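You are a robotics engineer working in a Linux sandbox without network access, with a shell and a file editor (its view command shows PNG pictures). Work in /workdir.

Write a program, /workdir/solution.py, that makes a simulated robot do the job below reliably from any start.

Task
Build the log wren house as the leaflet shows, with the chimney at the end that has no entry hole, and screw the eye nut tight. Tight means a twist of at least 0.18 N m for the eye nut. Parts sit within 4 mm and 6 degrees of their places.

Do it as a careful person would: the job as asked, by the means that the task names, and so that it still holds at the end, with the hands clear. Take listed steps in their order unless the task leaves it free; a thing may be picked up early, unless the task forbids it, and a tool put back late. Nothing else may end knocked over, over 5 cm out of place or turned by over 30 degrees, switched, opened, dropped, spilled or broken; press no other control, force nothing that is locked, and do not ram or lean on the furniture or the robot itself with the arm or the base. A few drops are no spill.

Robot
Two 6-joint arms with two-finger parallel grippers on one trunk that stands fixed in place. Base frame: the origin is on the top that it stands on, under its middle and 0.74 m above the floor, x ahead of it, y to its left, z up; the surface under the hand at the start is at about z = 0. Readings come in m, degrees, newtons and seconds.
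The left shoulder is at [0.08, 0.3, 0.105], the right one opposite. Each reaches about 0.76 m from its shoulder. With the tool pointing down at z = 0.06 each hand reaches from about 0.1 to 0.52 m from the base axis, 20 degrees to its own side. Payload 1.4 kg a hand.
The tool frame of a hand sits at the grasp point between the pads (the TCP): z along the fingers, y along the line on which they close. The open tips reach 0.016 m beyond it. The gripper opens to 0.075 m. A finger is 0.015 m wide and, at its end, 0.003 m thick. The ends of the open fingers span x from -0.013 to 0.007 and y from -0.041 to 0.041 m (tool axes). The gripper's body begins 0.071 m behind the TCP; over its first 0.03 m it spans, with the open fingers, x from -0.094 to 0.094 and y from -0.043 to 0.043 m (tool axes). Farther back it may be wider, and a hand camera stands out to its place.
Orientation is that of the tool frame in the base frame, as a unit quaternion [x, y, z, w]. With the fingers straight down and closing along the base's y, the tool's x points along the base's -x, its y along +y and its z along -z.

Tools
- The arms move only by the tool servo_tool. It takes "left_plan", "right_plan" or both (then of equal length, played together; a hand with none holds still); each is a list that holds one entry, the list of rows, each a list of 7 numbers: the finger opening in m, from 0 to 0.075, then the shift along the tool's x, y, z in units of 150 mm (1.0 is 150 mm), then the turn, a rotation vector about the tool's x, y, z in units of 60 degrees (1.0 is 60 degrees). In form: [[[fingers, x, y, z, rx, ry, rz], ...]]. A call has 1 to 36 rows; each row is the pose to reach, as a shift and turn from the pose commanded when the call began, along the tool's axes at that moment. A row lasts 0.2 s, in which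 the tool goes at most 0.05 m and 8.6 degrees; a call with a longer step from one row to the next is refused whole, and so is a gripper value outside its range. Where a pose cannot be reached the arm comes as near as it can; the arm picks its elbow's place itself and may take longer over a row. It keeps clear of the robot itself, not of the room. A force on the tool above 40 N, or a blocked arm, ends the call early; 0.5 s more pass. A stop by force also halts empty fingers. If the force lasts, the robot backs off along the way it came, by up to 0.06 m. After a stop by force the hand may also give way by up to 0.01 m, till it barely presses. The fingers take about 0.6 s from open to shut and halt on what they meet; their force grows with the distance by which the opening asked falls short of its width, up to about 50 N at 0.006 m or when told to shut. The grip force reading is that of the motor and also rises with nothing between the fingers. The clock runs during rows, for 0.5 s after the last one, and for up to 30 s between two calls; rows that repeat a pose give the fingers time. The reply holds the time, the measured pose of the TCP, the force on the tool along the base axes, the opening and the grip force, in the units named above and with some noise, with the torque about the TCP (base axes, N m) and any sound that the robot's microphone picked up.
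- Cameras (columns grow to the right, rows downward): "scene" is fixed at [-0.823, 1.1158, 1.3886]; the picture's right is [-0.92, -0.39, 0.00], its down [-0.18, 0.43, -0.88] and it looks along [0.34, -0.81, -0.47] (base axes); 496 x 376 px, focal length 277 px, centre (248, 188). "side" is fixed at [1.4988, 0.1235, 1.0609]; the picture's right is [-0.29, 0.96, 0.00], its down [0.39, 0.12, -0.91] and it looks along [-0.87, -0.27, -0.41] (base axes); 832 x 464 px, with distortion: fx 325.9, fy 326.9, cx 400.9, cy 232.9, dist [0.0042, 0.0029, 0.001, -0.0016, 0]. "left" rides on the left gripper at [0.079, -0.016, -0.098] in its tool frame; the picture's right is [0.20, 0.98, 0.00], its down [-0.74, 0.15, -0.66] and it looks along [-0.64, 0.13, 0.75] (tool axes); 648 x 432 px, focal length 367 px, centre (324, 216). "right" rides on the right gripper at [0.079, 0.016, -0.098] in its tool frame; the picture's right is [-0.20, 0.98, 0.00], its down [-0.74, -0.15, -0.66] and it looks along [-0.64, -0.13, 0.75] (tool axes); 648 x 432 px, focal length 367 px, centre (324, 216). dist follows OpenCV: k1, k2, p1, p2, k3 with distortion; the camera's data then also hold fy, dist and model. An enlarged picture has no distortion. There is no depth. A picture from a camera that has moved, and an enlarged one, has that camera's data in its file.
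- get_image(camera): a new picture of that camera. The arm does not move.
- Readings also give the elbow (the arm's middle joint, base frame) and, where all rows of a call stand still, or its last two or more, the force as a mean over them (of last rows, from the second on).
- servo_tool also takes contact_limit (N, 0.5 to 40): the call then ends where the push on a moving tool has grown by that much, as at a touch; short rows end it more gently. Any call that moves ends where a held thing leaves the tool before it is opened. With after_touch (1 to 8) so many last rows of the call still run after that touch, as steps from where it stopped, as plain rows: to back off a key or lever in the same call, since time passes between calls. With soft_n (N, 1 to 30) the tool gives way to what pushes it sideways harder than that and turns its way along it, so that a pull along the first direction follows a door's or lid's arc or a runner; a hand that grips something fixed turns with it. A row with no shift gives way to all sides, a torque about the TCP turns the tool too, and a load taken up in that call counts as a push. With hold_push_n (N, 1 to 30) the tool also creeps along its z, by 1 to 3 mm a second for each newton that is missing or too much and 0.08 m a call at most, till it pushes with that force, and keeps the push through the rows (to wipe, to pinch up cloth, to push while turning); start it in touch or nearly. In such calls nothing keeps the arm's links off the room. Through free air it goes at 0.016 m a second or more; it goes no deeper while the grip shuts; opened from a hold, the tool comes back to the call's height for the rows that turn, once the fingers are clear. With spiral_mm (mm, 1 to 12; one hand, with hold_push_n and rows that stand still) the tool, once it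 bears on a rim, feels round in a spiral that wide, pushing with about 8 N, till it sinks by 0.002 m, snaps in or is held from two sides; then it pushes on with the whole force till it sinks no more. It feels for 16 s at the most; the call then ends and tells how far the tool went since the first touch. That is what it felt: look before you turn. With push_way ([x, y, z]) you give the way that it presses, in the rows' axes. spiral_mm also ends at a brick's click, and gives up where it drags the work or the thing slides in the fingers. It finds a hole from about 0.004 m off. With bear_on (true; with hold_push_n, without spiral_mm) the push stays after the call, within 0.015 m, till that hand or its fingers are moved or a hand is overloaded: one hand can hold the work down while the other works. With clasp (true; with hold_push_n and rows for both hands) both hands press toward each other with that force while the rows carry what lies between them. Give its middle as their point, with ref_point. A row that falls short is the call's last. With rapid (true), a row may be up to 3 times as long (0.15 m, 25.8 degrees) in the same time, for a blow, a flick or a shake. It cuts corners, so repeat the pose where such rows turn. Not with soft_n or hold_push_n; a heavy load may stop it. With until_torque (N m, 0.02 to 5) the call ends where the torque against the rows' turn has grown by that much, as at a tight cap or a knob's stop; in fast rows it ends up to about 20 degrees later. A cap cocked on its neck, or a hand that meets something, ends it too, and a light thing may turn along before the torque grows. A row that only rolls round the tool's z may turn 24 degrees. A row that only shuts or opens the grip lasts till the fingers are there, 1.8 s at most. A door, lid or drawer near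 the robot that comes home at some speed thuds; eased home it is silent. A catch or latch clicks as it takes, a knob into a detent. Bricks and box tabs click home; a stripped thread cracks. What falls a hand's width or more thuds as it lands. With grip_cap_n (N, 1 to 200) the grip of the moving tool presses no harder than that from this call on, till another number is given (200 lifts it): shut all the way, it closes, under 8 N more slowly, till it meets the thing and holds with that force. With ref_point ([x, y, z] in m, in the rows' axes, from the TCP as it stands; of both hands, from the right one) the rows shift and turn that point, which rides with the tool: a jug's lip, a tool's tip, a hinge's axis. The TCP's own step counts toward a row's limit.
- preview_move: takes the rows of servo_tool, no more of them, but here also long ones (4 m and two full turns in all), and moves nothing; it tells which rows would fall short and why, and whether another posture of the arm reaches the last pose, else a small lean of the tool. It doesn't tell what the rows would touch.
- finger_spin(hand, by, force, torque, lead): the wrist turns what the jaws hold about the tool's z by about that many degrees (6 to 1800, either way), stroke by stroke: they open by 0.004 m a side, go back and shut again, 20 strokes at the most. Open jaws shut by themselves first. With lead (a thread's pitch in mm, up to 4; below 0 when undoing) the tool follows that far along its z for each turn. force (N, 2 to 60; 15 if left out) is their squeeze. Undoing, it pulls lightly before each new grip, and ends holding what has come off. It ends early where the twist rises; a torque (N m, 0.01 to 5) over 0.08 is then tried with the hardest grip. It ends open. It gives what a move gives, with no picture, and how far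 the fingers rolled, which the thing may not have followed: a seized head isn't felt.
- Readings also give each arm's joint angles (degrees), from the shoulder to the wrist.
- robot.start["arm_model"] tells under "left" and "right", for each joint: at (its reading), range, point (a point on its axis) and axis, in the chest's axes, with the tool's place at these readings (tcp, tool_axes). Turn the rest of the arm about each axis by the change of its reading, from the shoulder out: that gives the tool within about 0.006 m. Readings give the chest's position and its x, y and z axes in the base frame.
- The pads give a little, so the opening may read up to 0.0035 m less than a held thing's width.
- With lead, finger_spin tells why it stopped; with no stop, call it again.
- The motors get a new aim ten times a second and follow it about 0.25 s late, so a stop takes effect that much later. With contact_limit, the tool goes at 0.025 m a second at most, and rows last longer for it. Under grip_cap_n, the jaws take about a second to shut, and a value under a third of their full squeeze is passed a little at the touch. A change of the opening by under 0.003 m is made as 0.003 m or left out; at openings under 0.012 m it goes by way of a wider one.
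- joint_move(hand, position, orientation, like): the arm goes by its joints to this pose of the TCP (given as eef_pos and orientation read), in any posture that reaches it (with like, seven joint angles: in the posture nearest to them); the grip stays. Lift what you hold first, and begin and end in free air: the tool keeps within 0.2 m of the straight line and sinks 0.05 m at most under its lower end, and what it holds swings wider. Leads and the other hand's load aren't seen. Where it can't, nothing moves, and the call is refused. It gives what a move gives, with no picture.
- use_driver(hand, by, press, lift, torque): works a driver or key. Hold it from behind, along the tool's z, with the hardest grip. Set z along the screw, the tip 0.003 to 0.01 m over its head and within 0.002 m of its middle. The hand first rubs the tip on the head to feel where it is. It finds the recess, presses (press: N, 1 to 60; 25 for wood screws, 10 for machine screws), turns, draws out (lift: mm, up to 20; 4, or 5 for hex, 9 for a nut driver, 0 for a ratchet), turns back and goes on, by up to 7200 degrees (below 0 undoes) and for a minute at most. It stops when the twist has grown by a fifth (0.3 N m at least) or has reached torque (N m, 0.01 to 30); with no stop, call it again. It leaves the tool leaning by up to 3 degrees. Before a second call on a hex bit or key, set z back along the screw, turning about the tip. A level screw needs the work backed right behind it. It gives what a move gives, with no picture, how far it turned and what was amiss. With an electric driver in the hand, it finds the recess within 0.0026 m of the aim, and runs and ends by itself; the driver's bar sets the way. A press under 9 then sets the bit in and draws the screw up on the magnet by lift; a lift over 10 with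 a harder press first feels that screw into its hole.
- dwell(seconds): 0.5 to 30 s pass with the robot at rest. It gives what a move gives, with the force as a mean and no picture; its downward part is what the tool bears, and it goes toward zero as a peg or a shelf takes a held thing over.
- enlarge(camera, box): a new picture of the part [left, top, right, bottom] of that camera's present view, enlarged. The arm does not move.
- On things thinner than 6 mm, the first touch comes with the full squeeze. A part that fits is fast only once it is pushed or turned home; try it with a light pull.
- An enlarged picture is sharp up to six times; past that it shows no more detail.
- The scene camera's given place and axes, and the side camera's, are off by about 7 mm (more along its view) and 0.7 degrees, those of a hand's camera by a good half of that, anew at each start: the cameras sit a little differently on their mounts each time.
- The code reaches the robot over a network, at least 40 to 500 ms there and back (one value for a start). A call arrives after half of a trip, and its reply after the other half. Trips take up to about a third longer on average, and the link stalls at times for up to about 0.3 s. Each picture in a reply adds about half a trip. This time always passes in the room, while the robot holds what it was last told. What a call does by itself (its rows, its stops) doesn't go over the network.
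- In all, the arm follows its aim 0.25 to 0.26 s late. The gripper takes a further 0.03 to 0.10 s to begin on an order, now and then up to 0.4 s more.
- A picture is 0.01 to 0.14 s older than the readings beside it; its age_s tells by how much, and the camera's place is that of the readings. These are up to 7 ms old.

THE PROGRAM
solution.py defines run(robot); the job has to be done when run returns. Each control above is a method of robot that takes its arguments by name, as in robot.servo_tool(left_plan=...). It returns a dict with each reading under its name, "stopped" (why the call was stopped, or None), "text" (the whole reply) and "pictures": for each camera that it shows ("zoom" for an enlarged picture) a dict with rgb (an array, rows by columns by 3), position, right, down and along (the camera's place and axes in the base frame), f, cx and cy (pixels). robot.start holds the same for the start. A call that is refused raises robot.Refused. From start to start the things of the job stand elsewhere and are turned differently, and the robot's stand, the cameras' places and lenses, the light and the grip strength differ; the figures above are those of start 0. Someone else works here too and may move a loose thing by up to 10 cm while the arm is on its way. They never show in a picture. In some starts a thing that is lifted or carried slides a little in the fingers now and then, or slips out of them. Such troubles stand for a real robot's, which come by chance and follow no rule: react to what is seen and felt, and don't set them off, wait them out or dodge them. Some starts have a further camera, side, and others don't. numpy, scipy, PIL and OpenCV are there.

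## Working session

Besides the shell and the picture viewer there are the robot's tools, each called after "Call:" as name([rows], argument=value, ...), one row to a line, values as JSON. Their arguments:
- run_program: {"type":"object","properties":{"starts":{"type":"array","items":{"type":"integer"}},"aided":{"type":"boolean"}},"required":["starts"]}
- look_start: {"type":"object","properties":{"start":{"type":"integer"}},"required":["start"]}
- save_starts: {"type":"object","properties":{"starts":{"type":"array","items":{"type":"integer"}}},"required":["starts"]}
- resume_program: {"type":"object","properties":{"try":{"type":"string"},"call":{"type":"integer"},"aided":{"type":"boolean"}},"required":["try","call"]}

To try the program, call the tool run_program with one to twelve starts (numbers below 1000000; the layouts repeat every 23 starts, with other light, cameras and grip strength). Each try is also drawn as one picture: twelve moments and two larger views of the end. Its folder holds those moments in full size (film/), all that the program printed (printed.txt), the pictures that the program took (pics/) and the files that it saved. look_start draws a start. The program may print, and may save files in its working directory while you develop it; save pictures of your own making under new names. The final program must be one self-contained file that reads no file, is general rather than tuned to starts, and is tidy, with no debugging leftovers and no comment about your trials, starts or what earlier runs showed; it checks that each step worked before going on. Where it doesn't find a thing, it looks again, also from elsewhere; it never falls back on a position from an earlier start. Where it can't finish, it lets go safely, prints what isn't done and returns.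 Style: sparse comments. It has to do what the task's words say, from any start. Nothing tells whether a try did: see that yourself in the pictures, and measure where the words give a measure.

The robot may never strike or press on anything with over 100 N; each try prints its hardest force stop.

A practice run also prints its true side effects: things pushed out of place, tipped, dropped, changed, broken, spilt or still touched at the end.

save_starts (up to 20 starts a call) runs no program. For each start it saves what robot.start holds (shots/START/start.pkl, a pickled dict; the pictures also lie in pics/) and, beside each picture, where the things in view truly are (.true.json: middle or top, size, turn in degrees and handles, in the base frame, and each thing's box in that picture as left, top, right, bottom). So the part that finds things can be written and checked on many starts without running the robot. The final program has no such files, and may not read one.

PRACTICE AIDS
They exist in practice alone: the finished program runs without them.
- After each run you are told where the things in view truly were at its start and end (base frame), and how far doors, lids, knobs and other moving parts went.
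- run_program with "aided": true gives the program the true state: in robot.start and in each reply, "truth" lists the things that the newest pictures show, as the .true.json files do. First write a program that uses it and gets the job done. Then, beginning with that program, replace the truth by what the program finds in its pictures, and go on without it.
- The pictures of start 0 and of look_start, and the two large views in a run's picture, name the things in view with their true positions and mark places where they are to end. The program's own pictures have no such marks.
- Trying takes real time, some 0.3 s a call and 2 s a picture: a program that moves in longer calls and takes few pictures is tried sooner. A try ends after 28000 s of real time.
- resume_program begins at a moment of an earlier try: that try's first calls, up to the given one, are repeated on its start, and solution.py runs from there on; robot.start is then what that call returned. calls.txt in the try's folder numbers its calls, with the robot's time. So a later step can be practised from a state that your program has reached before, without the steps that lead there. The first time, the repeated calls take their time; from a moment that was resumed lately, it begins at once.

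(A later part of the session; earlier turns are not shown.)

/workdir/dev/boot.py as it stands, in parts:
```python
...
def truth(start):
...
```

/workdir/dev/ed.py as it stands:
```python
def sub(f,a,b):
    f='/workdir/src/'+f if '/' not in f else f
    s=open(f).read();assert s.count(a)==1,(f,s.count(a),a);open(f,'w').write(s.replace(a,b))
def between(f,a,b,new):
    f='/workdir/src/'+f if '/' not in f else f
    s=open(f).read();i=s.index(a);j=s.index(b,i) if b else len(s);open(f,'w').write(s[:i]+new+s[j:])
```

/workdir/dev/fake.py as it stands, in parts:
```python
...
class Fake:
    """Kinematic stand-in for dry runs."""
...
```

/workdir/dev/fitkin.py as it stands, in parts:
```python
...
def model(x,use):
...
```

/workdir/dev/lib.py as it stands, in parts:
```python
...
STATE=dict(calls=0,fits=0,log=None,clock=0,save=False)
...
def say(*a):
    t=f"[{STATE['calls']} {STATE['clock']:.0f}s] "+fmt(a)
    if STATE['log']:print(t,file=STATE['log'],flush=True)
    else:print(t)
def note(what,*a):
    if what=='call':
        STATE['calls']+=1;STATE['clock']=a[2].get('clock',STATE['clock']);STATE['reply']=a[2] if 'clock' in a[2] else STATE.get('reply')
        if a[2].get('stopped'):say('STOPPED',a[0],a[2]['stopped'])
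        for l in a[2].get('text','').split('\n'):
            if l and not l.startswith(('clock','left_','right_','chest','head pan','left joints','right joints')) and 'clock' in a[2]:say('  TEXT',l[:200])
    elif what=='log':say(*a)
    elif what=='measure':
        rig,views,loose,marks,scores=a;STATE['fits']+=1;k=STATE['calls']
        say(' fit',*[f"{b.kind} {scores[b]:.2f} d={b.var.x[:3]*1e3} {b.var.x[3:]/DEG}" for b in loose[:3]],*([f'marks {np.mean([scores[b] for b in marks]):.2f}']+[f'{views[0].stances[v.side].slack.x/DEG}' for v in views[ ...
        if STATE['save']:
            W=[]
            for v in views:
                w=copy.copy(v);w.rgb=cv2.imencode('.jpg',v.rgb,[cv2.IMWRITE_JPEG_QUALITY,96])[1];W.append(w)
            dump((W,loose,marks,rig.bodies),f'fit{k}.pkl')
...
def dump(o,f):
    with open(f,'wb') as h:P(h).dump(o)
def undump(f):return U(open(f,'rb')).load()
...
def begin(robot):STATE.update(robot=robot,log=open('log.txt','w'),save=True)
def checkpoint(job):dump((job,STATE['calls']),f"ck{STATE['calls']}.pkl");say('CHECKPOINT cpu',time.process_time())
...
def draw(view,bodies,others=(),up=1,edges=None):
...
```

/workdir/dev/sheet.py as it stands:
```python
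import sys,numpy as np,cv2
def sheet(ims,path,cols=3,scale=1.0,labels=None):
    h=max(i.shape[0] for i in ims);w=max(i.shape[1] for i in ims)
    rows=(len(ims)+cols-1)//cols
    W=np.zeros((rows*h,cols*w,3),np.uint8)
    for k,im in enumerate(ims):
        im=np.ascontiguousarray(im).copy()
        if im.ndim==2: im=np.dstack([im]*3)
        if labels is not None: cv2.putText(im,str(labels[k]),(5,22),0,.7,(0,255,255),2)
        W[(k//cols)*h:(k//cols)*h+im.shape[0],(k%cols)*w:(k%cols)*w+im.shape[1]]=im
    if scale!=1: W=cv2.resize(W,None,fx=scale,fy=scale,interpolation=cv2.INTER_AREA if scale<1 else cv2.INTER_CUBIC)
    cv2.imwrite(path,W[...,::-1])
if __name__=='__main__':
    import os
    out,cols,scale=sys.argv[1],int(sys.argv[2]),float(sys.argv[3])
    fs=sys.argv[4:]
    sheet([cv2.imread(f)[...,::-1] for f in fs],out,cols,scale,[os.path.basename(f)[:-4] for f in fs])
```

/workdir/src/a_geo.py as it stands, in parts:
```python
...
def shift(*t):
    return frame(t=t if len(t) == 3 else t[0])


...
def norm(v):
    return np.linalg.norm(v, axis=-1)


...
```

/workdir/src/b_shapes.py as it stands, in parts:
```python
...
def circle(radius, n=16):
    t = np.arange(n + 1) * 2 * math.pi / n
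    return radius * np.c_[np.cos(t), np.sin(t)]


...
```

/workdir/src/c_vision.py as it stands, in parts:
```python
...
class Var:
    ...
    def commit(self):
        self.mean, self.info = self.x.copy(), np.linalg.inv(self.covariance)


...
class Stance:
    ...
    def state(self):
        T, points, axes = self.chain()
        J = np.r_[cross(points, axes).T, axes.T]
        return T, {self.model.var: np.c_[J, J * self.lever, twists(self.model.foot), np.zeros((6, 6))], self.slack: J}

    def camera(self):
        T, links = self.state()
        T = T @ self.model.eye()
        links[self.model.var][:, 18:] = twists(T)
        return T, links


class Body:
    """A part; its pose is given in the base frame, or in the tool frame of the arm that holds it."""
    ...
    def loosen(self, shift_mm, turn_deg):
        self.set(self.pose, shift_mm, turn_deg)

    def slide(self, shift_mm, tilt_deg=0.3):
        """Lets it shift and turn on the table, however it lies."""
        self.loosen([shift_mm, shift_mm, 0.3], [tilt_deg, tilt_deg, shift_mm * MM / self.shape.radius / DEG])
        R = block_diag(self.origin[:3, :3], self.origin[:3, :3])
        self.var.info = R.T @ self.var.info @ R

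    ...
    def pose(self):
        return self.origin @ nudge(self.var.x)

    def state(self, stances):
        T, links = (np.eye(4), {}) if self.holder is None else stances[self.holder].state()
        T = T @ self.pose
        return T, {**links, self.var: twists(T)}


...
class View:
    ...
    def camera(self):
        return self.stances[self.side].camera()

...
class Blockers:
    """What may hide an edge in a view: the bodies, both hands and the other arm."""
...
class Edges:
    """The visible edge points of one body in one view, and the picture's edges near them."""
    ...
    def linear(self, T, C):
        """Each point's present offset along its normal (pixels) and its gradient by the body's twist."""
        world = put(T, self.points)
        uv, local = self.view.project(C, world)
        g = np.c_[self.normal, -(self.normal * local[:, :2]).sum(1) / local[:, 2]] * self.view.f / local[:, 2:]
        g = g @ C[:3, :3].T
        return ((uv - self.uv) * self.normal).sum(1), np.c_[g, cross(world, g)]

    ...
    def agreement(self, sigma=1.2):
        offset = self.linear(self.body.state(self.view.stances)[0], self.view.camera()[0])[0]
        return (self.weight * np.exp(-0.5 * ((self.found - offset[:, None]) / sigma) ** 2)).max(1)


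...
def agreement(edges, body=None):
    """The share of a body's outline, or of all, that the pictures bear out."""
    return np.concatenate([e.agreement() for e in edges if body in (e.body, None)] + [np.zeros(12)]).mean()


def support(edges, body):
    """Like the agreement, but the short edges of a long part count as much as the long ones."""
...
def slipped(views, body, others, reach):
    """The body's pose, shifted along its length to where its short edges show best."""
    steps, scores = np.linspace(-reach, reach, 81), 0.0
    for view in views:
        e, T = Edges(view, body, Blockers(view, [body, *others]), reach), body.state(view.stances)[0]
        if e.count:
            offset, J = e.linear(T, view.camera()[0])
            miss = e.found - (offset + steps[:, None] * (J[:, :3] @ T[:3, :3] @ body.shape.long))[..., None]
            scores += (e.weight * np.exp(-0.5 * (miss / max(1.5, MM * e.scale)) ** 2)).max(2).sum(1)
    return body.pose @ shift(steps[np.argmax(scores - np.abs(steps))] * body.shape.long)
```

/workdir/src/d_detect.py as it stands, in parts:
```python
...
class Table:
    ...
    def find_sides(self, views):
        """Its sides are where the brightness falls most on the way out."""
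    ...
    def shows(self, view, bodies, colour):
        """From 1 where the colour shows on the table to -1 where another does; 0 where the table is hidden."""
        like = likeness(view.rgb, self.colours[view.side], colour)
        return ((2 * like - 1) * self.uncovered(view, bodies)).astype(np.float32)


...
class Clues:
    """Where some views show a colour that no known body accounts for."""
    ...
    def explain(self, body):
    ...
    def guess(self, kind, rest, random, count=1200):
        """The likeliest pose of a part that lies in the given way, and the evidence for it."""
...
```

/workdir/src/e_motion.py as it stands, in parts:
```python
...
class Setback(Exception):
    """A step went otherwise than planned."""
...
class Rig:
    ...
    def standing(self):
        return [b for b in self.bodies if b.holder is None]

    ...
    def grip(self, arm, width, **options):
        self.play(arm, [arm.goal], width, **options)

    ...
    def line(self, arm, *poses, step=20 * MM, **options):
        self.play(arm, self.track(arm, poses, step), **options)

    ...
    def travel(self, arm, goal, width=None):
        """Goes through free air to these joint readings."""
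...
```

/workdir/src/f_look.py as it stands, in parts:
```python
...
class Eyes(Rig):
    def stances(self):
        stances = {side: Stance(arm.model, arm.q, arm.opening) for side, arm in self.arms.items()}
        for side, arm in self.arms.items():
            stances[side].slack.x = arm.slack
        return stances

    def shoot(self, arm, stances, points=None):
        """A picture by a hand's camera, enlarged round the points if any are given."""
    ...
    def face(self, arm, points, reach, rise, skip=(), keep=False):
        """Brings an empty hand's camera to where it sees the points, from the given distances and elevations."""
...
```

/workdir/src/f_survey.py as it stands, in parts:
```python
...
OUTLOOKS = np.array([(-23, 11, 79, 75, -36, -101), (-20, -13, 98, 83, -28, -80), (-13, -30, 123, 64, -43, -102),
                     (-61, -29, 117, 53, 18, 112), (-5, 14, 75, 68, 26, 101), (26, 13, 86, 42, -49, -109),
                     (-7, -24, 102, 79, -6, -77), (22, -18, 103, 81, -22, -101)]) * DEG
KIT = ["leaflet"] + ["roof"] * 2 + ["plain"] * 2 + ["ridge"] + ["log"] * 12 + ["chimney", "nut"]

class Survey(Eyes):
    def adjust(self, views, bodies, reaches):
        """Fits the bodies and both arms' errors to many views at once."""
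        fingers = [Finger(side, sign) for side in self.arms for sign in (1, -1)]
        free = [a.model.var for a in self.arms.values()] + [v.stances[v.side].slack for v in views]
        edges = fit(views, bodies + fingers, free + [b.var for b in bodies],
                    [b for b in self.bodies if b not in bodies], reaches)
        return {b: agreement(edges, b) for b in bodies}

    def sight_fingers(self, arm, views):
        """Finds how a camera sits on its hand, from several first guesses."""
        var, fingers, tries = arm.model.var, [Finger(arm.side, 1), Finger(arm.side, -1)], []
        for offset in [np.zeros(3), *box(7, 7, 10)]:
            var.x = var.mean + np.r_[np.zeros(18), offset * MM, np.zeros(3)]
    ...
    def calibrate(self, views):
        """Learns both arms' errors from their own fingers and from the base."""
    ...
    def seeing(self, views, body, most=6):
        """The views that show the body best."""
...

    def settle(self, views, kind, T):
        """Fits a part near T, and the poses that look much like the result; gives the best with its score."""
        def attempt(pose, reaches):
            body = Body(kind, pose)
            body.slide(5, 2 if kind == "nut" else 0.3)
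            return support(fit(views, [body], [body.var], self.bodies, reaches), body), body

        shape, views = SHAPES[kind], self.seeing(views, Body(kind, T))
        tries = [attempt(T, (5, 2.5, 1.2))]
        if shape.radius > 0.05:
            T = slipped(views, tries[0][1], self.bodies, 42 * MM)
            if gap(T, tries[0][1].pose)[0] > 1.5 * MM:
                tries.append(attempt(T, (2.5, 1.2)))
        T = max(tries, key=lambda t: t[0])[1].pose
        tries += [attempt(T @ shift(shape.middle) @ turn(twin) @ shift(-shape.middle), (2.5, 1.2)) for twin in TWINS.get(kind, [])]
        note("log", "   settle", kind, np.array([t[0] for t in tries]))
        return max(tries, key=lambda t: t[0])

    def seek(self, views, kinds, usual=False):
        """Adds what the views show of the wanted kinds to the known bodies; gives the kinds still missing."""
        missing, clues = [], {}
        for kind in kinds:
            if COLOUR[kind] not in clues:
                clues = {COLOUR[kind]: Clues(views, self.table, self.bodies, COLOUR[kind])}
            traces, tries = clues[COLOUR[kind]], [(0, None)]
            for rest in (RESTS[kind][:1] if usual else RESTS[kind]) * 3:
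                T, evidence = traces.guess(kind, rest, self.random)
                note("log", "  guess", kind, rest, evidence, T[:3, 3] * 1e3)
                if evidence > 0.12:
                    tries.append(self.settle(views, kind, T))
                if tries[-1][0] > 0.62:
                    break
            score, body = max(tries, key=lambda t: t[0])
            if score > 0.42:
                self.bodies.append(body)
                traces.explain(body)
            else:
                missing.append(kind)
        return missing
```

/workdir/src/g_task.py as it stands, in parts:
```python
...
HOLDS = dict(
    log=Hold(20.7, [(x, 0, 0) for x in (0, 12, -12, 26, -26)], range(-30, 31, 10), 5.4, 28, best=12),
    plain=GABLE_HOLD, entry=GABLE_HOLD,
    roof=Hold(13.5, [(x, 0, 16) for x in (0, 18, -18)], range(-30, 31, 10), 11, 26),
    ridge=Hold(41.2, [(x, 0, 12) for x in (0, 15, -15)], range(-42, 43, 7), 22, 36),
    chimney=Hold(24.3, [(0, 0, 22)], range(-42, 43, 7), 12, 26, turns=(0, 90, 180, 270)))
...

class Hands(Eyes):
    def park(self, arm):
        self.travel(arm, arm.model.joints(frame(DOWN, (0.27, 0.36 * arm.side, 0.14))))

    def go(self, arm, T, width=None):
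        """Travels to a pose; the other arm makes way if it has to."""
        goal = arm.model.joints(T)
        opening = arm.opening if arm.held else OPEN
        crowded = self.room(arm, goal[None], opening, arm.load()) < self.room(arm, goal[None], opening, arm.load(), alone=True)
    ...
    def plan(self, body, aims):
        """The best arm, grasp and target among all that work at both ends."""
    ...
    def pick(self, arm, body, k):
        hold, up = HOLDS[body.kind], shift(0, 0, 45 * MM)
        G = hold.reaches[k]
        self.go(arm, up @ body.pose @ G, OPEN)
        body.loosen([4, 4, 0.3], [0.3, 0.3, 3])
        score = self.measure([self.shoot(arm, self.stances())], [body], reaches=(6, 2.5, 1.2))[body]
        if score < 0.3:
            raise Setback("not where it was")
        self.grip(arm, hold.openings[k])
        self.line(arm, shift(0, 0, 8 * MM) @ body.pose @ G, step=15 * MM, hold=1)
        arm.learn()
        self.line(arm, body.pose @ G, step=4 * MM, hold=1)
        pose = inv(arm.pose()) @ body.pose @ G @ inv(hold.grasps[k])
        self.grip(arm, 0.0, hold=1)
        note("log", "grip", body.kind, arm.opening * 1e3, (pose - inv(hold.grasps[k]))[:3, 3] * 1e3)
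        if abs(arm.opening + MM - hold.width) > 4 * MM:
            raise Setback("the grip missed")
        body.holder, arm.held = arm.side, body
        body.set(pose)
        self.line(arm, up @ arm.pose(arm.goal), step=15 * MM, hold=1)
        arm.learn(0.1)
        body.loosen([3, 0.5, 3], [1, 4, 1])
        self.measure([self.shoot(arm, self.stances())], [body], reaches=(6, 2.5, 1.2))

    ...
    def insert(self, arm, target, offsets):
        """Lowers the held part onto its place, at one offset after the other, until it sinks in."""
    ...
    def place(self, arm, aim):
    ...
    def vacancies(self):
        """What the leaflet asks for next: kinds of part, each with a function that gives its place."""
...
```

```bash
cd /workdir/dev; python - <<'E'
from ed import *
sub('f_survey.py','return {b: agreement(edges, b) for b in bodies}','return {b: support(edges, b) for b in bodies}')
sub('f_survey.py','''    def settle(self, views, kind, T):''','''    def settle(self, views, kind, T, twins):''')
sub('f_survey.py','''for twin in TWINS.get(kind, [])]''','''for twin in twins]''')
between('f_survey.py','    def seek(','','''    def seek(self, views, usual=False):
        """Adds what the views show of the missing parts to the known bodies."""
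        clues = {}
        for kind in list(self.missing):
            if COLOUR[kind] not in clues:
                clues = {COLOUR[kind]: Clues(views, self.table, self.bodies, COLOUR[kind])}
            traces, tries = clues[COLOUR[kind]], [(0, None)]
            twins = [] if usual and kind == "log" else TWINS.get(kind, [])
            for rest in (RESTS[kind][:1] if usual else RESTS[kind]) * 3:
                T, evidence = traces.guess(kind, rest, self.random)
                note("log", "  guess", kind, rest, evidence, T[:3, 3] * 1e3)
                if evidence > 0.12:
                    tries.append(self.settle(views, kind, T, twins))
                if tries[-1][0] > (0.6 if usual else 0.7):
                    break
            score, body = max(tries, key=lambda t: t[0])
            if score > 0.5:
                self.bodies.append(body)
                self.missing.remove(kind)
                traces.explain(body)

    def loose(self):
        return [b for b in self.standing() if b.kind in RESTS and b.kind != "leaflet" and b not in self.built]

    def lose(self, body):
        note("log", "LOST", body.kind, body.pose[:3, 3] * 1e3)
        self.bodies.remove(body)
        self.missing.append(body.kind)

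    def review(self, views):
        """Refits the loose parts that the views show and gives their scores; those that have gone count as missing."""
        shown = [b for b in self.loose() if self.seeing(views, b)]
        for body in shown:
            body.slide(4, 2 if body.kind == "nut" else 0.3)
        edges = fit(views, shown, [b.var for b in shown], [b for b in self.bodies if b not in shown], (5, 2.5, 1.2)) if shown else []
        note("measure", self, views, shown, [], {b: support(edges, b) for b in shown})
        for body in shown:
            if agreement(edges, body) < 0.3 and sum(e.count for e in edges if e.body is body) > 50:
                self.lose(body)
        return {b: support(edges, b) for b in shown}

    def glance(self, points, reach=(0.2, 0.3), rise=(50, 85)):
        """A new view of the points by a free hand, if one can be had."""
        for arm in sorted(self.arms.values(), key=lambda a: -a.side * points[:, 1].mean()):
            if arm.held is None and self.face(arm, points, reach, rise):
                return [self.shoot(arm, self.stances())]
        return []

    def search(self, near, least=0):
        """Looks over the table, outward from a point, until no part is missing."""
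        spots = np.array(list(itertools.product((0.1, 0.25, 0.42, 0.58), (-0.36, -0.2, 0, 0.2, 0.36), [0.0])))
        patch, views = np.insert(np.r_[circle(0.05, 6), circle(0.1, 12)], 2, 0.02, axis=1), []
        for k, spot in enumerate([near * (1, 1, 0)] * 2 + list(spots[np.argsort(norm(spots - near))])):
            if k >= least and not self.missing:
                break
            views += self.glance(spot + patch)
            self.review(views[-1:])
            if views and self.missing:
                self.seek(views[-3:])

    def holed(self, views, gable):
        """Evidence for an entry hole in a gable; negative where a plain face shows."""
        body, others = Body("entry", gable.pose), [b for b in self.bodies if b is not gable]
        edges = [Edges(v, body, Blockers(v, [body, *others]), 2 * MM, limit=2000) for v in views]
        drawn = (body.shape.n1 == body.shape.n2).all(1)
        return sum((e.agreement(2.0)[drawn[e.index]] - 0.45).sum() for e in edges if e.count)

    def tell_gables(self, views):
        gables = [b for b in self.bodies if b.kind == "plain"]
        for gable in gables * 3:
            evidence = [self.holed(views, b) for b in gables]
            note("log", "holes", np.array(evidence))
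            if abs(evidence[0] - evidence[1]) > 10:
                break
            views = views + self.glance(put(gable.pose, box(20, 26, (20, 40)) * MM), rise=(25, 50))
            self.review(views[-1:])
        entry = gables[np.argmax(evidence)]
        entry.kind, entry.shape = "entry", SHAPES["entry"]

    def outlook(self):
        """Views of the whole table, from high enough to clear whatever stands on it."""
        views = []
        for arm in self.arms.values():
            for q in OUTLOOKS * (arm.side, 1, 1, 1, arm.side, arm.side):
                self.travel(arm, q, OPEN)
                views.append(self.shoot(arm, self.stances()))
        return views

    def chart(self, views):
        """Calibrates the arms and finds the parts in the views of the outlook."""
        if not self.calibrate([views[k + first] for k in (0, 2, 1, 3) for first in (0, len(OUTLOOKS))]):
            raise Setback("the base was not found")
        self.table.find_sides(views)
        self.cleats = Body("cleats", self.base.pose)
        self.cleats.slide(2)
        self.bodies, self.missing = [self.base, self.cleats], list(KIT)
        self.seek(views, usual=True)
        scores = self.adjust(views, list(self.bodies), (3, 1.2))
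        note("log", "adjusted", np.array(list(scores.values())))
        for body in self.loose():
            if scores[body] < 0.62:
                self.lose(body)
        self.seek(views, usual=True)
        for arm in self.arms.values():
            arm.model.var.commit()
        self.cleats.set(self.cleats.pose)

    def survey(self):
        unseen = Body("unseen", np.eye(4))
        self.fixtures.append(unseen)
        views = self.outlook()
        note("views", self, views)
        self.chart(views)
        self.search(self.base.pose[:3, 3])
        if self.missing:
            raise Setback("not found: " + ", ".join(self.missing))
        self.fixtures.remove(unseen)
        self.fixtures += [Body("easel", b.pose) for b in self.bodies if b.kind == "leaflet"]
        self.tell_gables(views)
''')
sub('f_survey.py','''class Survey(Eyes):
''','''class Survey(Eyes):
    def __init__(self, robot):
        super().__init__(robot)
        self.built, self.missing = [], []

''')
sub('g_task.py','class Hands(Eyes):','class Hands(Survey):')
E
cat > t29.py <<'E'
from lib import *
from boot import truth
import lib
def quiet(w,*a):
    if w=='log' and not str(a[0]).startswith((' ','sight','fingers')):say(*a)
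lib.note=quiet
def go(s):
    job,V=undump(glob.glob(f'/workdir/runs/*_start{s}/survey.pkl')[0]);job.__class__=Survey;job.built=[];V=V[-16:];t=time.time()
    job.chart(V)
    print('START',s,'missing',job.missing,time.time()-t,[(round(job.holed(V,b)),b.pose[:2,3]) for b in job.bodies if b.kind=='plain'],[b.pose[:2,3] for b in truth(s) if b.kind=='entry'],(inv(job.cleats.pose)@job.base.pose)[:3,3]*1e3,job.base.pose[:3,3]*1e3)
    return job,V
if __name__=='__main__':
    ims=[]
    for s in map(int,sys.argv[1:]):
        job,V=go(s);dump((job,V),f'/tmp/boot{s}.pkl')
        for b in truth(s):
            c=min((c for c in job.bodies if COLOUR.get(c.kind)==COLOUR[b.kind]),key=lambda c:norm(c.pose[:2,3]-b.pose[:2,3]));print(f'{norm(c.pose[:2,3]-b.pose[:2,3])*1e3:.1f}',end=' ')
        print()
        ims+=[draw(V[i],job.bodies) for i in(2,5,13)]
    sheet(ims,'/workdir/v/a.png',3,.8)
E
python t29.py 0 2 4 7 10 13
```

```text
[0 0s] adjusted [0.83 0.86 0.77 0.9  0.83 0.88 0.85 0.79 0.85 0.86 0.86 0.83 0.86 0.83 0.87 0.83 0.82 0.82 0.83 0.81 0.84 0.76]
START 0 missing [] 29.831809520721436 [(-22, array([ 0.52, -0.06])), (19, array([0.48, 0.36]))] [array([0.48, 0.36])] [0.28 0.17 0.03] [335.58 -26.08  -0.  ]
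0.6 1.1 1.4 1.2 1.7 1.7 1.4 1.8 1.9 1.4 1.8 1.5 1.8 1.9 1.3 1.4 
[0 0s] adjusted [0.8  0.84 0.73 0.89 0.83 0.85 0.84 0.79 0.79 0.82 0.81 0.83 0.8  0.79 0.81 0.82 0.8  0.75 0.85 0.8  0.85 0.77]
START 2 missing [] 31.309149026870728 [(-14, array([0.59, 0.1 ])), (14, array([0.53, 0.28]))] [array([0.53, 0.28])] [0.28 0.3  0.09] [335.77 -24.32  -0.  ]
1.1 0.6 1.3 1.4 0.3 1.3 1.5 0.8 1.1 1.3 1.1 1.8 2.6 2.1 1.4 1.3 
[0 0s] adjusted [0.85 0.86 0.85 0.91 0.9  0.9  0.88 0.87 0.88 0.88 0.88 0.88 0.87 0.86 0.87 0.87 0.87 0.86 0.86 0.87 0.84 0.74]
START 4 missing [] 26.93029499053955 [(-1, array([ 0.51, -0.  ])), (22, array([0.61, 0.3 ]))] [array([0.61, 0.3 ])] [ 0.23  0.01 -0.09] [335.42 -23.94  -0.  ]
1.1 1.1 0.9 1.2 0.7 1.2 2.4 1.3 1.5 1.7 1.7 1.8 2.0 1.7 1.6 1.5 
[0 0s] adjusted [0.82 0.86 0.83 0.85 0.84 0.85 0.81 0.83 0.85 0.79 0.82 0.85 0.84 0.83 0.85 0.84 0.86 0.83 0.86 0.84 0.83 0.75]
START 7 missing [] 27.865620136260986 [(-5, array([ 0.64, -0.26])), (20, array([0.45, 0.32]))] [array([0.45, 0.32])] [ 0.23  0.02 -0.01] [335.88 -24.55  -0.  ]
1.7 1.9 1.8 2.4 1.3 1.5 1.8 0.8 0.8 0.6 0.8 0.8 2.7 1.9 2.5 0.3 
[0 0s] adjusted [0.81 0.86 0.81 0.9  0.78 0.88 0.51 0.84 0.85 0.84 0.85 0.61 0.84 0.82 0.82 0.81 0.84 0.83 0.82 0.82 0.83 0.76]
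[0 0s] LOST plain [614.58 253.93   0.11]
[0 0s] LOST log [ 330.49 -170.17   10.55]
START 10 missing [] 34.749685287475586 [(5, array([ 0.5 , -0.05])), (21, array([0.61, 0.25]))] [array([0.61, 0.25])] [0.35 0.08 0.03] [335.08 -24.69  -0.  ]
0.5 0.1 0.7 0.5 0.0 0.2 0.9 0.3 0.4 36.9 0.7 0.5 1.1 0.8 1.4 0.3 
[0 0s] adjusted [0.84 0.87 0.75 0.82 0.88 0.89 0.85 0.85 0.87 0.84 0.84 0.85 0.85 0.82 0.84 0.85 0.83 0.86 0.81 0.84 0.87 0.77]
START 13 missing [] 23.45736026763916 [(-20, array([0.55, 0.01])), (17, array([0.63, 0.35]))] [array([0.63, 0.35])] [ 0.32  0.12 -0.01] [336.06  24.73  -0.  ]
1.3 1.1 1.5 1.5 0.3 1.8 2.5 1.2 1.8 1.5 0.7 1.5 2.1 1.5 1.3 0.8 
```

```bash
cd /workdir/dev; cat > t34.py <<'E'
from lib import *
from boot import truth
job,V=undump('/tmp/boot10.pkl')
b=min(job.bodies,key=lambda b:norm(b.pose[:2,3]-(.33,-.17)));job.bodies.remove(b)
t=min(truth(10),key=lambda c:norm(c.pose[:2,3]-b.pose[:2,3]));print(b.pose[:3,3]*1e3,t.pose[:3,3]*1e3,b.pose[:3,0])
views=job.seeing(V,b);print([V.index(v) for v in views])
print(job.settle(V,'log',t.pose,[])[0],job.settle(V,'log',b.pose,[])[0])
steps, scores = np.linspace(-.042,.042, 43), 0.0
for view in views:
    e, T = Edges(view, b, Blockers(view, [b, *job.bodies]), .042), b.state(view.stances)[0]
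    offset, J = e.linear(T, view.camera()[0])
    miss = e.found - (offset + steps[:, None] * (J[:, :3] @ T[:3, :3] @ b.shape.long))[..., None]
    s=(e.weight * np.exp(-0.5 * (miss / max(1.5, MM * e.scale)) ** 2)).max(2).sum(1);scores+=s;print(e.reach,e.scale,s.round().astype(int))
print(scores.round())
sheet([draw(v,[b],job.bodies) for v in views],'/workdir/v/a.png',3,.8)
E
python t34.py
```

```text
[ 330.51 -170.15   10.57] [ 330. -207.   11.] [0.01 1.   0.  ]
[9, 11, 15, 10, 14, 8]
[0 0s]    settle log [0.81]
[0 0s]    settle log [0.62]
0.8064757288831601 0.6175325859159612
40 971.5483970960097 [45 48 52 57 54 50 48 47 46 49 53 57 54 50 49 46 45 49 51 51 50 53 50 47 45 45 45 48 52 50 50 50 46 43 44 44 44 45 50 51 47 44 44]
58 1387.647640119964 [59 63 58 56 56 56 56 56 59 65 62 60 56 59 58 57 65 65 68 60 60 63 57 57 57 57 57 65 69 63 59 58 57 56 56 56 57 62 61 58 56 56 56]
47 1134.9835750947493 [72 73 79 85 75 72 72 71 71 73 74 72 73 77 77 72 71 71 71 72 73 77 75 73 72 72 72 72 73 72 72 73 74 73 73 74 73 71 71 72 72 72 71]
44 1057.8163139479484 [23 24 27 28 24 23 23 23 24 26 32 29 27 24 24 23 24 27 27 28 28 33 28 24 23 23 24 27 32 31 31 27 24 23 23 23 23 25 30 30 25 24 23]
47 1140.9633531506902 [36 37 38 42 45 37 36 36 35 35 38 38 36 36 38 36 37 36 35 34 36 38 37 35 35 34 35 35 35 34 34 34 34 34 34 34 34 34 34 34 34 34 34]
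42 1019.059504968183 [31 31 33 35 32 34 33 31 31 33 35 35 38 35 31 31 31 31 33 36 39 42 37 38 34 31 31 32 37 37 37 37 34 32 31 30 30 31 33 38 35 31 31]
[266. 277. 288. 304. 287. 272. 268. 264. 265. 282. 294. 291. 284. 280. 278. 266. 274. 279. 285. 281. 285. 306. 284. 274. 267. 262. 262. 280. 297. 287. 283. 281. 268. 262. 261. 263. 262. 267. 280.
 283. 270. 262. 259.]
```

```bash
cd /workdir/dev; python - <<'E'
from ed import *
sub('c_vision.py','''"""The body's pose, shifted along its length to where its short edges show best."""''','''"""The other pose along the body's length at which its short edges show best."""''')
sub('c_vision.py','np.argmax(scores - np.abs(steps))','np.argmax(scores * (np.abs(steps) > 4 * MM))')
sub('f_survey.py','''        if shape.radius > 0.05:
            T = slipped(views, tries[0][1], self.bodies, 42 * MM)
            if gap(T, tries[0][1].pose)[0] > 1.5 * MM:
                tries.append(attempt(T, (2.5, 1.2)))
''','''        if shape.radius > 0.05 and tries[0][0] < 0.78:
            tries.append(attempt(slipped(views, tries[0][1], self.bodies, 42 * MM), (2.5, 1.2)))
''')
between('g_task.py','        body.loosen([4, 4, 0.3], [0.3, 0.3, 3])','        self.grip(arm, hold.openings[k])','''        before = body.pose
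        score = self.review([self.shoot(arm, self.stances())]).get(body, 0)
        if score < 0.45 or gap(before, body.pose)[0] > 7 * MM:
            if body in self.bodies:
                self.lose(body)
            raise Setback("it is not where it was")
''')
E
python t29.py 10
cat > mech.py <<'E'
from lib import *
def build(job,n):
    fails=0
    while len(job.built)<n:
        W=job.vacancies();P=[]
        L=[b for b in job.bodies if b.kind in [k for k,_ in W] and b not in job.built]
        L.sort(key=lambda b:(b.pose[1,3]<0,norm(b.pose[:2,3]-job.base.pose[:2,3])))
        for b in L:
            p=job.plan(b,[a for k,a in W if k==b.kind])
            if p:break
        else:say('no plan for',[(b.kind,b.pose[:2,3]) for b in L]);return
        c,arm,k,aim=p;G=HOLDS[b.kind].reaches[k];say('PLAN',len(job.built),b.kind,b.pose[:3,3],c,arm.name,inv(G)[:3,3]*1e3,'lean',math.acos(-G[2,2])/DEG,'roll',math.asin(G[2,1])/DEG,aim()[:3,3]*1e3)
        job.robot.shut=HOLDS[b.kind].width-.002
        try:job.pick(arm,b,k)
        except Setback as e:
            say('SETBACK',e);fails+=1
            if fails>3 or arm.held:raise
            job.line(arm,shift(0,0,.03)@arm.pose(),width=.04)
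            job.search(b.pose[:3,3],2);continue
        job.place(arm,aim);job.built.append(b)
        if STATE['save']:checkpoint(job)
if __name__=='__main__':
    from fake import Fake
    for s in sys.argv[1:]:
        job=Hands(Fake());j,V=undump(f'/tmp/boot{s}.pkl')
        for k in job.arms:job.arms[k].model=j.arms[k].model
        job.bodies,job.base,job.cleats,job.table=j.bodies,j.base,j.cleats,j.table
        job.fixtures+=[Body("easel", b.pose) for b in job.bodies if b.kind == "leaflet"];job.tell_gables(V)
        job.measure=lambda v,l,m=(),reaches=0:{b:1 for b in l};job.review=lambda v:{b:1 for b in job.bodies}
        build(job,16);say(time.process_time())
E
python mech.py 0 2 4 7 10 13 | grep -v "peck\|grip\|PLACED\|down"
```

```text
[0 0s] adjusted [0.81 0.85 0.71 0.89 0.79 0.89 0.83 0.84 0.85 0.85 0.84 0.61 0.84 0.81 0.83 0.83 0.82 0.84 0.82 0.81 0.82 0.76]
[0 0s] LOST log [ 330.58 -170.48   10.58]
START 10 missing [] 34.15715718269348 [(5, array([ 0.5 , -0.05])), (23, array([0.61, 0.25]))] [array([0.61, 0.25])] [0.36 0.09 0.02] [335.1  -24.96  -0.  ]
0.8 0.3 0.5 0.3 0.3 0.1 0.9 0.5 0.7 0.2 0.6 1.0 1.2 0.9 1.1 0.6 
[0 0s] holes [-21.62  19.17]
[0 0s] PLAN 0 log [0.31 0.17 0.01] 2.46 left [-11.   0.   7.] lean 0.00 roll 0.00 [280.58 -26.02  27.9 ]
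[19 29s] PLAN 1 log [0.43 0.16 0.01] 3.27 left [-11.   0.   7.] lean 0.00 roll 0.00 [390.58 -26.14  27.9 ]
[36 55s] PLAN 2 log [0.38 0.18 0.01] 2.00 left [-11.   0.   7.] lean 0.00 roll 0.00 [335.64  28.92  39.2 ]
[53 81s] PLAN 3 log [0.19 0.14 0.01] 2.58 right [-10.82   0.     9.08] lean 10.00 roll 0.00 [335.52 -81.08  39.2 ]
[72 117s] PLAN 4 log [0.24 0.18 0.01] 1.92 left [-11.   0.   7.] lean 0.00 roll 0.00 [280.58 -26.02  50.5 ]
[90 146s] PLAN 5 log [ 0.33 -0.22  0.01] 2.65 right [-11.   0.   7.] lean 0.00 roll 0.00 [390.58 -26.14  50.5 ]
[108 179s] PLAN 6 log [0.56 0.18 0.01] 5.99 left [-9.39  0.    1.  ] lean 30.00 roll 0.00 [335.52 -81.08  61.8 ]
[126 210s] PLAN 7 log [ 0.29 -0.22  0.01] 2.82 right [-10.82   0.     9.08] lean 10.00 roll 0.00 [335.64  28.92  61.8 ]
[145 249s] PLAN 8 log [ 0.38 -0.23  0.01] 2.19 right [-11.   0.   7.] lean 0.00 roll 0.00 [280.58 -26.02  73.1 ]
[161 274s] PLAN 9 log [ 0.43 -0.22  0.01] 3.11 right [-10.82   0.     9.08] lean 10.00 roll 0.00 [390.58 -26.14  73.1 ]
[177 297s] PLAN 10 log [ 0.48 -0.26  0.01] 2.49 right [-11.   0.   7.] lean 0.00 roll 0.00 [335.52 -81.08  84.4 ]
[193 321s] PLAN 11 log [ 0.04 -0.16  0.01] 2.61 left [-11.   0.   7.] lean 0.00 roll 0.00 [335.64  28.92  84.4 ]
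[211 357s] PLAN 12 entry [ 0.48  0.36 -0.  ] 0.85 left [18.92  0.   53.68] lean 21.00 roll 0.00 [280.58 -26.02  84.4 ]
[229 390s] PLAN 13 plain [ 0.52 -0.06 -0.  ] 1.72 right [29.68  0.   47.96] lean 35.00 roll 0.00 [390.58 -26.14  84.4 ]
[247 420s] PLAN 14 roof [ 0.28  0.34 -0.  ] 0.31 left [ 1.  0. 23.] lean 0.00 roll 0.00 [335.63  22.38 118.65]
[266 452s] PLAN 15 roof [ 0.27 -0.39 -0.  ] 0.34 right [ 1.  0. 23.] lean 0.00 roll 0.00 [335.53 -74.54 118.65]
[284 478s] 37.90
[284 478s] holes [-13.95  13.97]
[284 478s] PLAN 0 log [0.52 0.02 0.01] 4.59 left [-9.39  0.   13.  ] lean 30.00 roll 0.00 [280.77 -24.31  27.9 ]
[303 32s] PLAN 1 log [0.35 0.17 0.01] 2.84 left [-11.   0.   7.] lean 0.00 roll 0.00 [390.77 -24.32  27.9 ]
[321 62s] PLAN 2 log [0.42 0.16 0.01] 2.04 left [-11.   0.   7.] lean 0.00 roll 0.00 [335.78  30.68  39.2 ]
[338 88s] PLAN 3 log [0.21 0.13 0.01] 2.64 right [-10.82   0.     9.08] lean 10.00 roll 0.00 [335.77 -79.32  39.2 ]
[357 126s] PLAN 4 log [0.28 0.18 0.01] 1.92 left [-11.   0.   7.] lean 0.00 roll 0.00 [280.77 -24.31  50.5 ]
[375 155s] PLAN 5 log [0.16 0.13 0.01] 2.83 right [-10.82   0.     9.08] lean 10.00 roll 0.00 [390.77 -24.32  50.5 ]
[393 192s] PLAN 6 log [ 0.38 -0.21  0.01] 2.07 right [-11.   0.   7.] lean 0.00 roll 0.00 [335.77 -79.32  61.8 ]
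[409 216s] PLAN 7 log [ 0.31 -0.22  0.01] 2.98 right [-10.82   0.     9.08] lean 10.00 roll 0.00 [335.78  30.68  61.8 ]
[427 251s] PLAN 8 log [ 0.49 -0.16  0.01] 2.90 right [-11.   0.   7.] lean 0.00 roll 0.00 [280.77 -24.31  73.1 ]
[443 278s] PLAN 9 log [ 0.42 -0.22  0.01] 3.14 right [-10.82   0.     9.08] lean 10.00 roll 0.00 [390.77 -24.32  73.1 ]
[459 303s] PLAN 10 log [ 0.1  -0.14  0.01] 2.30 right [-11.   0.   7.] lean 0.00 roll 0.00 [335.77 -79.32  84.4 ]
[476 334s] PLAN 11 log [ 0.21 -0.28  0.01] 3.17 right [-10.82   0.     9.08] lean 10.00 roll 0.00 [335.78  30.68  84.4 ]
[494 370s] PLAN 12 plain [ 0.59  0.1  -0.  ] 4.75 left [ 23.56 -13.78  49.44] lean 31.92 roll 16.00 [390.77 -24.32  84.4 ]
[512 402s] PLAN 13 entry [ 0.53  0.28 -0.  ] 1.08 left [18.92  0.   53.68] lean 21.00 roll 0.00 [280.77 -24.31  84.4 ]
[529 434s] PLAN 14 roof [ 0.37  0.33 -0.  ] 0.31 left [ 1.  0. 23.] lean 0.00 roll 0.00 [335.78  24.14 118.65]
[546 460s] PLAN 15 roof [ 0.39 -0.39 -0.  ] 0.36 right [ 1.  0. 23.] lean 0.00 roll 0.00 [335.77 -72.78 118.65]
[564 486s] 82.18
[564 486s] holes [-0.53 22.19]
[564 486s] PLAN 0 log [0.33 0.18 0.01] 2.49 left [-11.   0.   7.] lean 0.00 roll 0.00 [280.42 -24.11  27.9 ]
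[583 32s] PLAN 1 log [0.39 0.18 0.01] 3.52 left [-10.82   0.     9.08] lean 10.00 roll 0.00 [390.42 -23.78  27.9 ]
[599 53s] PLAN 2 log [0.26 0.19 0.01] 1.96 left [-11.   0.   7.] lean 0.00 roll 0.00 [335.26  31.06  39.2 ]
[616 78s] PLAN 3 log [0.44 0.19 0.01] 3.09 left [-10.82   0.     9.08] lean 10.00 roll 0.00 [335.59 -78.94  39.2 ]
[634 114s] PLAN 4 log [0.11 0.13 0.01] 2.04 left [-11.   0.   7.] lean 0.00 roll 0.00 [280.43 -24.11  50.5 ]
[650 138s] PLAN 5 log [0.53 0.24 0.01] 3.45 left [-10.82   0.     9.08] lean 10.00 roll 0.00 [390.42 -23.78  50.5 ]
[666 163s] PLAN 6 log [ 0.32 -0.22  0.01] 1.99 right [-11.   0.   7.] lean 0.00 roll 0.00 [335.59 -78.94  61.8 ]
[684 194s] PLAN 7 log [ 0.37 -0.23  0.01] 2.32 right [-11.   0.   7.] lean 0.00 roll 0.00 [335.26  31.06  61.8 ]
[703 232s] PLAN 8 log [ 0.44 -0.22  0.01] 2.07 right [-11.   0.   7.] lean 0.00 roll 0.00 [280.43 -24.11  73.1 ]
[719 258s] PLAN 9 log [ 0.25 -0.23  0.01] 2.59 right [-11.   0.   7.] lean 0.00 roll 0.00 [390.43 -23.78  73.1 ]
[736 289s] PLAN 10 log [ 0.15 -0.17  0.01] 1.99 right [-11.   0.   7.] lean 0.00 roll 0.00 [335.59 -78.94  84.4 ]
[752 314s] PLAN 11 log [ 0.51 -0.22  0.01] 3.09 right [-10.82   0.     9.08] lean 10.00 roll 0.00 [335.26  31.06  84.4 ]
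[768 338s] PLAN 12 entry [ 0.61  0.3  -0.  ] 4.41 left [ 18.22 -13.78  51.87] lean 26.18 roll 16.00 [280.43 -24.11  84.4 ]
[786 374s] PLAN 13 plain [ 0.51 -0.   -0.  ] 1.45 left [29.68  0.   47.96] lean 35.00 roll 0.00 [390.43 -23.78  84.4 ]
[803 400s] PLAN 14 roof [ 0.22  0.34 -0.  ] 0.78 left [-1.78  0.   22.76] lean 10.00 roll 0.00 [335.28  24.52 118.65]
[821 427s] PLAN 15 roof [ 0.3  -0.39 -0.  ] 0.32 right [ 1.  0. 23.] lean 0.00 roll 0.00 [335.57 -72.41 118.65]
[839 455s] 114.83
[839 455s] holes [-4.56 19.67]
[839 455s] PLAN 0 log [0.33 0.17 0.01] 2.59 left [-11.   0.   7.] lean 0.00 roll 0.00 [280.88 -24.42  27.9 ]
[858 28s] PLAN 1 log [0.5  0.09 0.01] 5.12 left [-24.61   0.    11.51] lean 10.00 roll 0.00 [390.88 -24.68  27.9 ]
[875 55s] PLAN 2 log [0.28 0.17 0.01] 2.09 left [-11.   0.   7.] lean 0.00 roll 0.00 [336.01  30.45  39.2 ]
[892 82s] PLAN 3 log [0.43 0.16 0.01] 3.43 left [-10.82   0.     9.08] lean 10.00 roll 0.00 [335.75 -79.55  39.2 ]
[910 116s] PLAN 4 log [0.39 0.19 0.01] 2.31 left [-11.   0.   7.] lean 0.00 roll 0.00 [280.88 -24.42  50.5 ]
[926 144s] PLAN 5 log [0.18 0.14 0.01] 2.67 right [-10.82   0.     9.08] lean 10.00 roll 0.00 [390.88 -24.68  50.5 ]
[944 180s] PLAN 6 log [ 0.39 -0.22  0.01] 2.02 right [-11.   0.   7.] lean 0.00 roll 0.00 [335.75 -79.55  61.8 ]
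[960 203s] PLAN 7 log [ 0.3  -0.22  0.01] 2.71 right [-11.   0.   7.] lean 0.00 roll 0.00 [336.01  30.45  61.8 ]
[978 234s] PLAN 8 log [ 0.47 -0.19  0.01] 2.16 right [-11.   0.   7.] lean 0.00 roll 0.00 [280.88 -24.42  73.1 ]
[994 261s] PLAN 9 log [ 0.43 -0.22  0.01] 2.95 right [-10.82   0.     9.08] lean 10.00 roll 0.00 [390.88 -24.68  73.1 ]
[1010 283s] PLAN 10 log [ 0.25 -0.26  0.01] 2.20 right [-11.   0.   7.] lean 0.00 roll 0.00 [335.75 -79.55  84.4 ]
[1026 307s] PLAN 11 log [ 0.11 -0.14  0.01] 2.85 left [-10.82   0.     9.08] lean 10.00 roll 0.00 [336.01  30.45  84.4 ]
[1044 344s] PLAN 12 entry [0.45 0.32 0.  ] 0.98 left [18.92  0.   53.68] lean 21.00 roll 0.00 [280.88 -24.42  84.4 ]
[1061 371s] PLAN 13 plain [ 0.64 -0.26 -0.  ] 1.38 right [29.68  0.   47.96] lean 35.00 roll 0.00 [390.88 -24.68  84.4 ]
[1079 405s] PLAN 14 roof [ 0.24  0.34 -0.  ] 0.35 left [ 1.  0. 23.] lean 0.00 roll 0.00 [335.99  23.91 118.65]
[1098 437s] PLAN 15 roof [ 0.37 -0.39 -0.  ] 0.32 right [ 1.  0. 23.] lean 0.00 roll 0.00 [335.77 -73.02 118.65]
[1116 463s] 154.30
[1116 463s] holes [ 4.61 22.51]
[1116 463s] PLAN 0 log [0.31 0.17 0.01] 2.38 left [-11.   0.   7.] lean 0.00 roll 0.00 [280.1  -25.06  27.9 ]
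[1135 28s] PLAN 1 log [0.38 0.17 0.01] 2.70 left [-11.   0.   7.] lean 0.00 roll 0.00 [390.1  -24.87  27.9 ]
[1152 53s] PLAN 2 log [0.2  0.16 0.01] 1.81 left [-11.   0.   7.] lean 0.00 roll 0.00 [335.01  30.04  39.2 ]
[1169 82s] PLAN 3 log [0.48 0.18 0.01] 3.02 left [-10.82   0.     9.08] lean 10.00 roll 0.00 [335.2  -79.96  39.2 ]
[1187 116s] PLAN 4 log [0.43 0.21 0.01] 2.02 left [-11.   0.   7.] lean 0.00 roll 0.00 [280.1  -25.06  50.5 ]
[1203 142s] PLAN 5 log [0.13 0.15 0.01] 2.68 right [-10.82   0.     9.08] lean 10.00 roll 0.00 [390.1  -24.87  50.5 ]
[1221 179s] PLAN 6 log [ 0.33 -0.21  0.01] 2.04 right [-11.   0.   7.] lean 0.00 roll 0.00 [335.2  -79.96  61.8 ]
[1238 205s] PLAN 7 log [ 0.27 -0.21  0.01] 2.80 right [-11.   0.   7.] lean 0.00 roll 0.00 [335.01  30.04  61.8 ]
[1256 241s] PLAN 8 log [ 0.37 -0.22  0.01] 2.16 right [-11.   0.   7.] lean 0.00 roll 0.00 [280.1  -25.06  73.1 ]
[1272 268s] PLAN 9 log [ 0.45 -0.23  0.01] 3.12 right [-10.82   0.     9.08] lean 10.00 roll 0.00 [390.1  -24.87  73.1 ]
[1288 291s] PLAN 10 log [ 0.17 -0.23  0.01] 3.64 left [-9.39  0.   13.  ] lean 30.00 roll 0.00 [335.01  30.04  84.4 ]
[1306 327s] PLAN 11 log [ 0.54 -0.24  0.01] 2.88 right [-11.   0.   7.] lean 0.00 roll 0.00 [335.2  -79.96  84.4 ]
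[1324 361s] PLAN 12 entry [ 0.61  0.25 -0.  ] 1.09 left [24.47  0.   51.15] lean 28.00 roll 0.00 [280.1  -25.06  84.4 ]
[1342 393s] PLAN 13 plain [ 0.5  -0.05 -0.  ] 1.60 right [29.68  0.   47.96] lean 35.00 roll 0.00 [390.1  -24.87  84.4 ]
[1360 423s] PLAN 14 roof [ 0.27  0.34 -0.  ] 0.32 left [ 1.  0. 23.] lean 0.00 roll 0.00 [335.02  23.5  118.65]
[1379 455s] PLAN 15 roof [ 0.27 -0.39 -0.  ] 0.34 right [ 1.  0. 23.] lean 0.00 roll 0.00 [335.19 -73.42 118.65]
[1397 481s] 195.60
[1397 481s] holes [-20.01  17.12]
[1397 481s] PLAN 0 log [0.34 0.21 0.01] 2.70 left [-11.   0.   7.] lean 0.00 roll 0.00 [281.06  24.81  27.9 ]
[1414 24s] PLAN 1 log [0.28 0.21 0.01] 2.80 left [-11.   0.   7.] lean 0.00 roll 0.00 [391.06  24.65  27.9 ]
[1432 53s] PLAN 2 log [0.38 0.22 0.01] 2.07 left [-11.   0.   7.] lean 0.00 roll 0.00 [336.14  79.73  39.2 ]
[1448 75s] PLAN 3 log [0.18 0.17 0.01] 2.54 left [-11.   0.   7.] lean 0.00 roll 0.00 [335.98 -30.27  39.2 ]
[1466 109s] PLAN 4 log [0.43 0.25 0.01] 2.15 left [-11.   0.   7.] lean 0.00 roll 0.00 [281.06  24.81  50.5 ]
[1482 134s] PLAN 5 log [0.52 0.2  0.01] 3.71 left [-10.82   0.     9.08] lean 10.00 roll 0.00 [391.06  24.65  50.5 ]
[1499 159s] PLAN 6 log [ 0.21 -0.11  0.01] 1.99 right [-11.   0.   7.] lean 0.00 roll 0.00 [335.98 -30.27  61.8 ]
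[1517 193s] PLAN 7 log [ 0.33 -0.16  0.01] 3.30 right [-10.82   0.     9.08] lean 10.00 roll 0.00 [336.14  79.73  61.8 ]
[1535 228s] PLAN 8 log [ 0.38 -0.2   0.01] 2.28 right [-11.   0.   7.] lean 0.00 roll 0.00 [281.06  24.81  73.1 ]
[1551 252s] PLAN 9 log [ 0.44 -0.18  0.01] 3.35 right [-10.82   0.     9.08] lean 10.00 roll 0.00 [391.06  24.65  73.1 ]
[1567 276s] PLAN 10 log [ 0.11 -0.11  0.01] 2.38 right [-11.   0.   7.] lean 0.00 roll 0.00 [335.98 -30.27  84.4 ]
[1584 306s] PLAN 11 log [ 0.49 -0.21  0.01] 5.45 right [12.28 -0.   11.1 ] lean 20.00 roll 0.00 [336.14  79.73  84.4 ]
[1603 349s] PLAN 12 plain [ 0.55  0.01 -0.  ] 2.33 right [18.55  0.   50.4 ] lean 42.00 roll 0.00 [391.06  24.65  84.4 ]
[1619 373s] PLAN 13 entry [ 0.63  0.35 -0.  ] 2.30 left [18.55  0.   50.4 ] lean 42.00 roll 0.00 [281.06  24.81  84.4 ]
[1638 408s] PLAN 14 roof [ 0.24  0.37 -0.  ] 0.33 left [ 1.  0. 23.] lean 0.00 roll 0.00 [336.13  73.19 118.65]
[1655 433s] PLAN 15 roof [ 0.25 -0.34 -0.  ] 0.31 right [ 1.  0. 23.] lean 0.00 roll 0.00 [335.99 -23.73 118.65]
[1673 458s] 232.33
```

```bash
cd /workdir; python - <<'E'
import sys;sys.path.insert(0,'dev')
from ed import *
sub('/workdir/dev/lib.py',"    elif what=='log':say(*a)\n","""    elif what=='log':
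        if not str(a[0]).startswith(('  guess','   settle','sight','fingers')) or STATE['calls']>45:say(*a)
    elif what=='views':
        if STATE['save']:dump(a,'survey.pkl')
""")
sub('/workdir/dev/lib.py',"for b in loose[:3]],","for b in loose[:2]],'|'+' '.join(f'{scores[b]:.2f}' for b in loose[2:]),")
E
cat > solution.py <<'E'
import sys;sys.path.insert(0,'/workdir/dev')
from mech import *
def run(robot):
    begin(robot)
    try:
        job=Hands(robot);job.survey();checkpoint(job);build(job,16)
    except Exception:say(traceback.format_exc())
E
```

```text
(no output)
```

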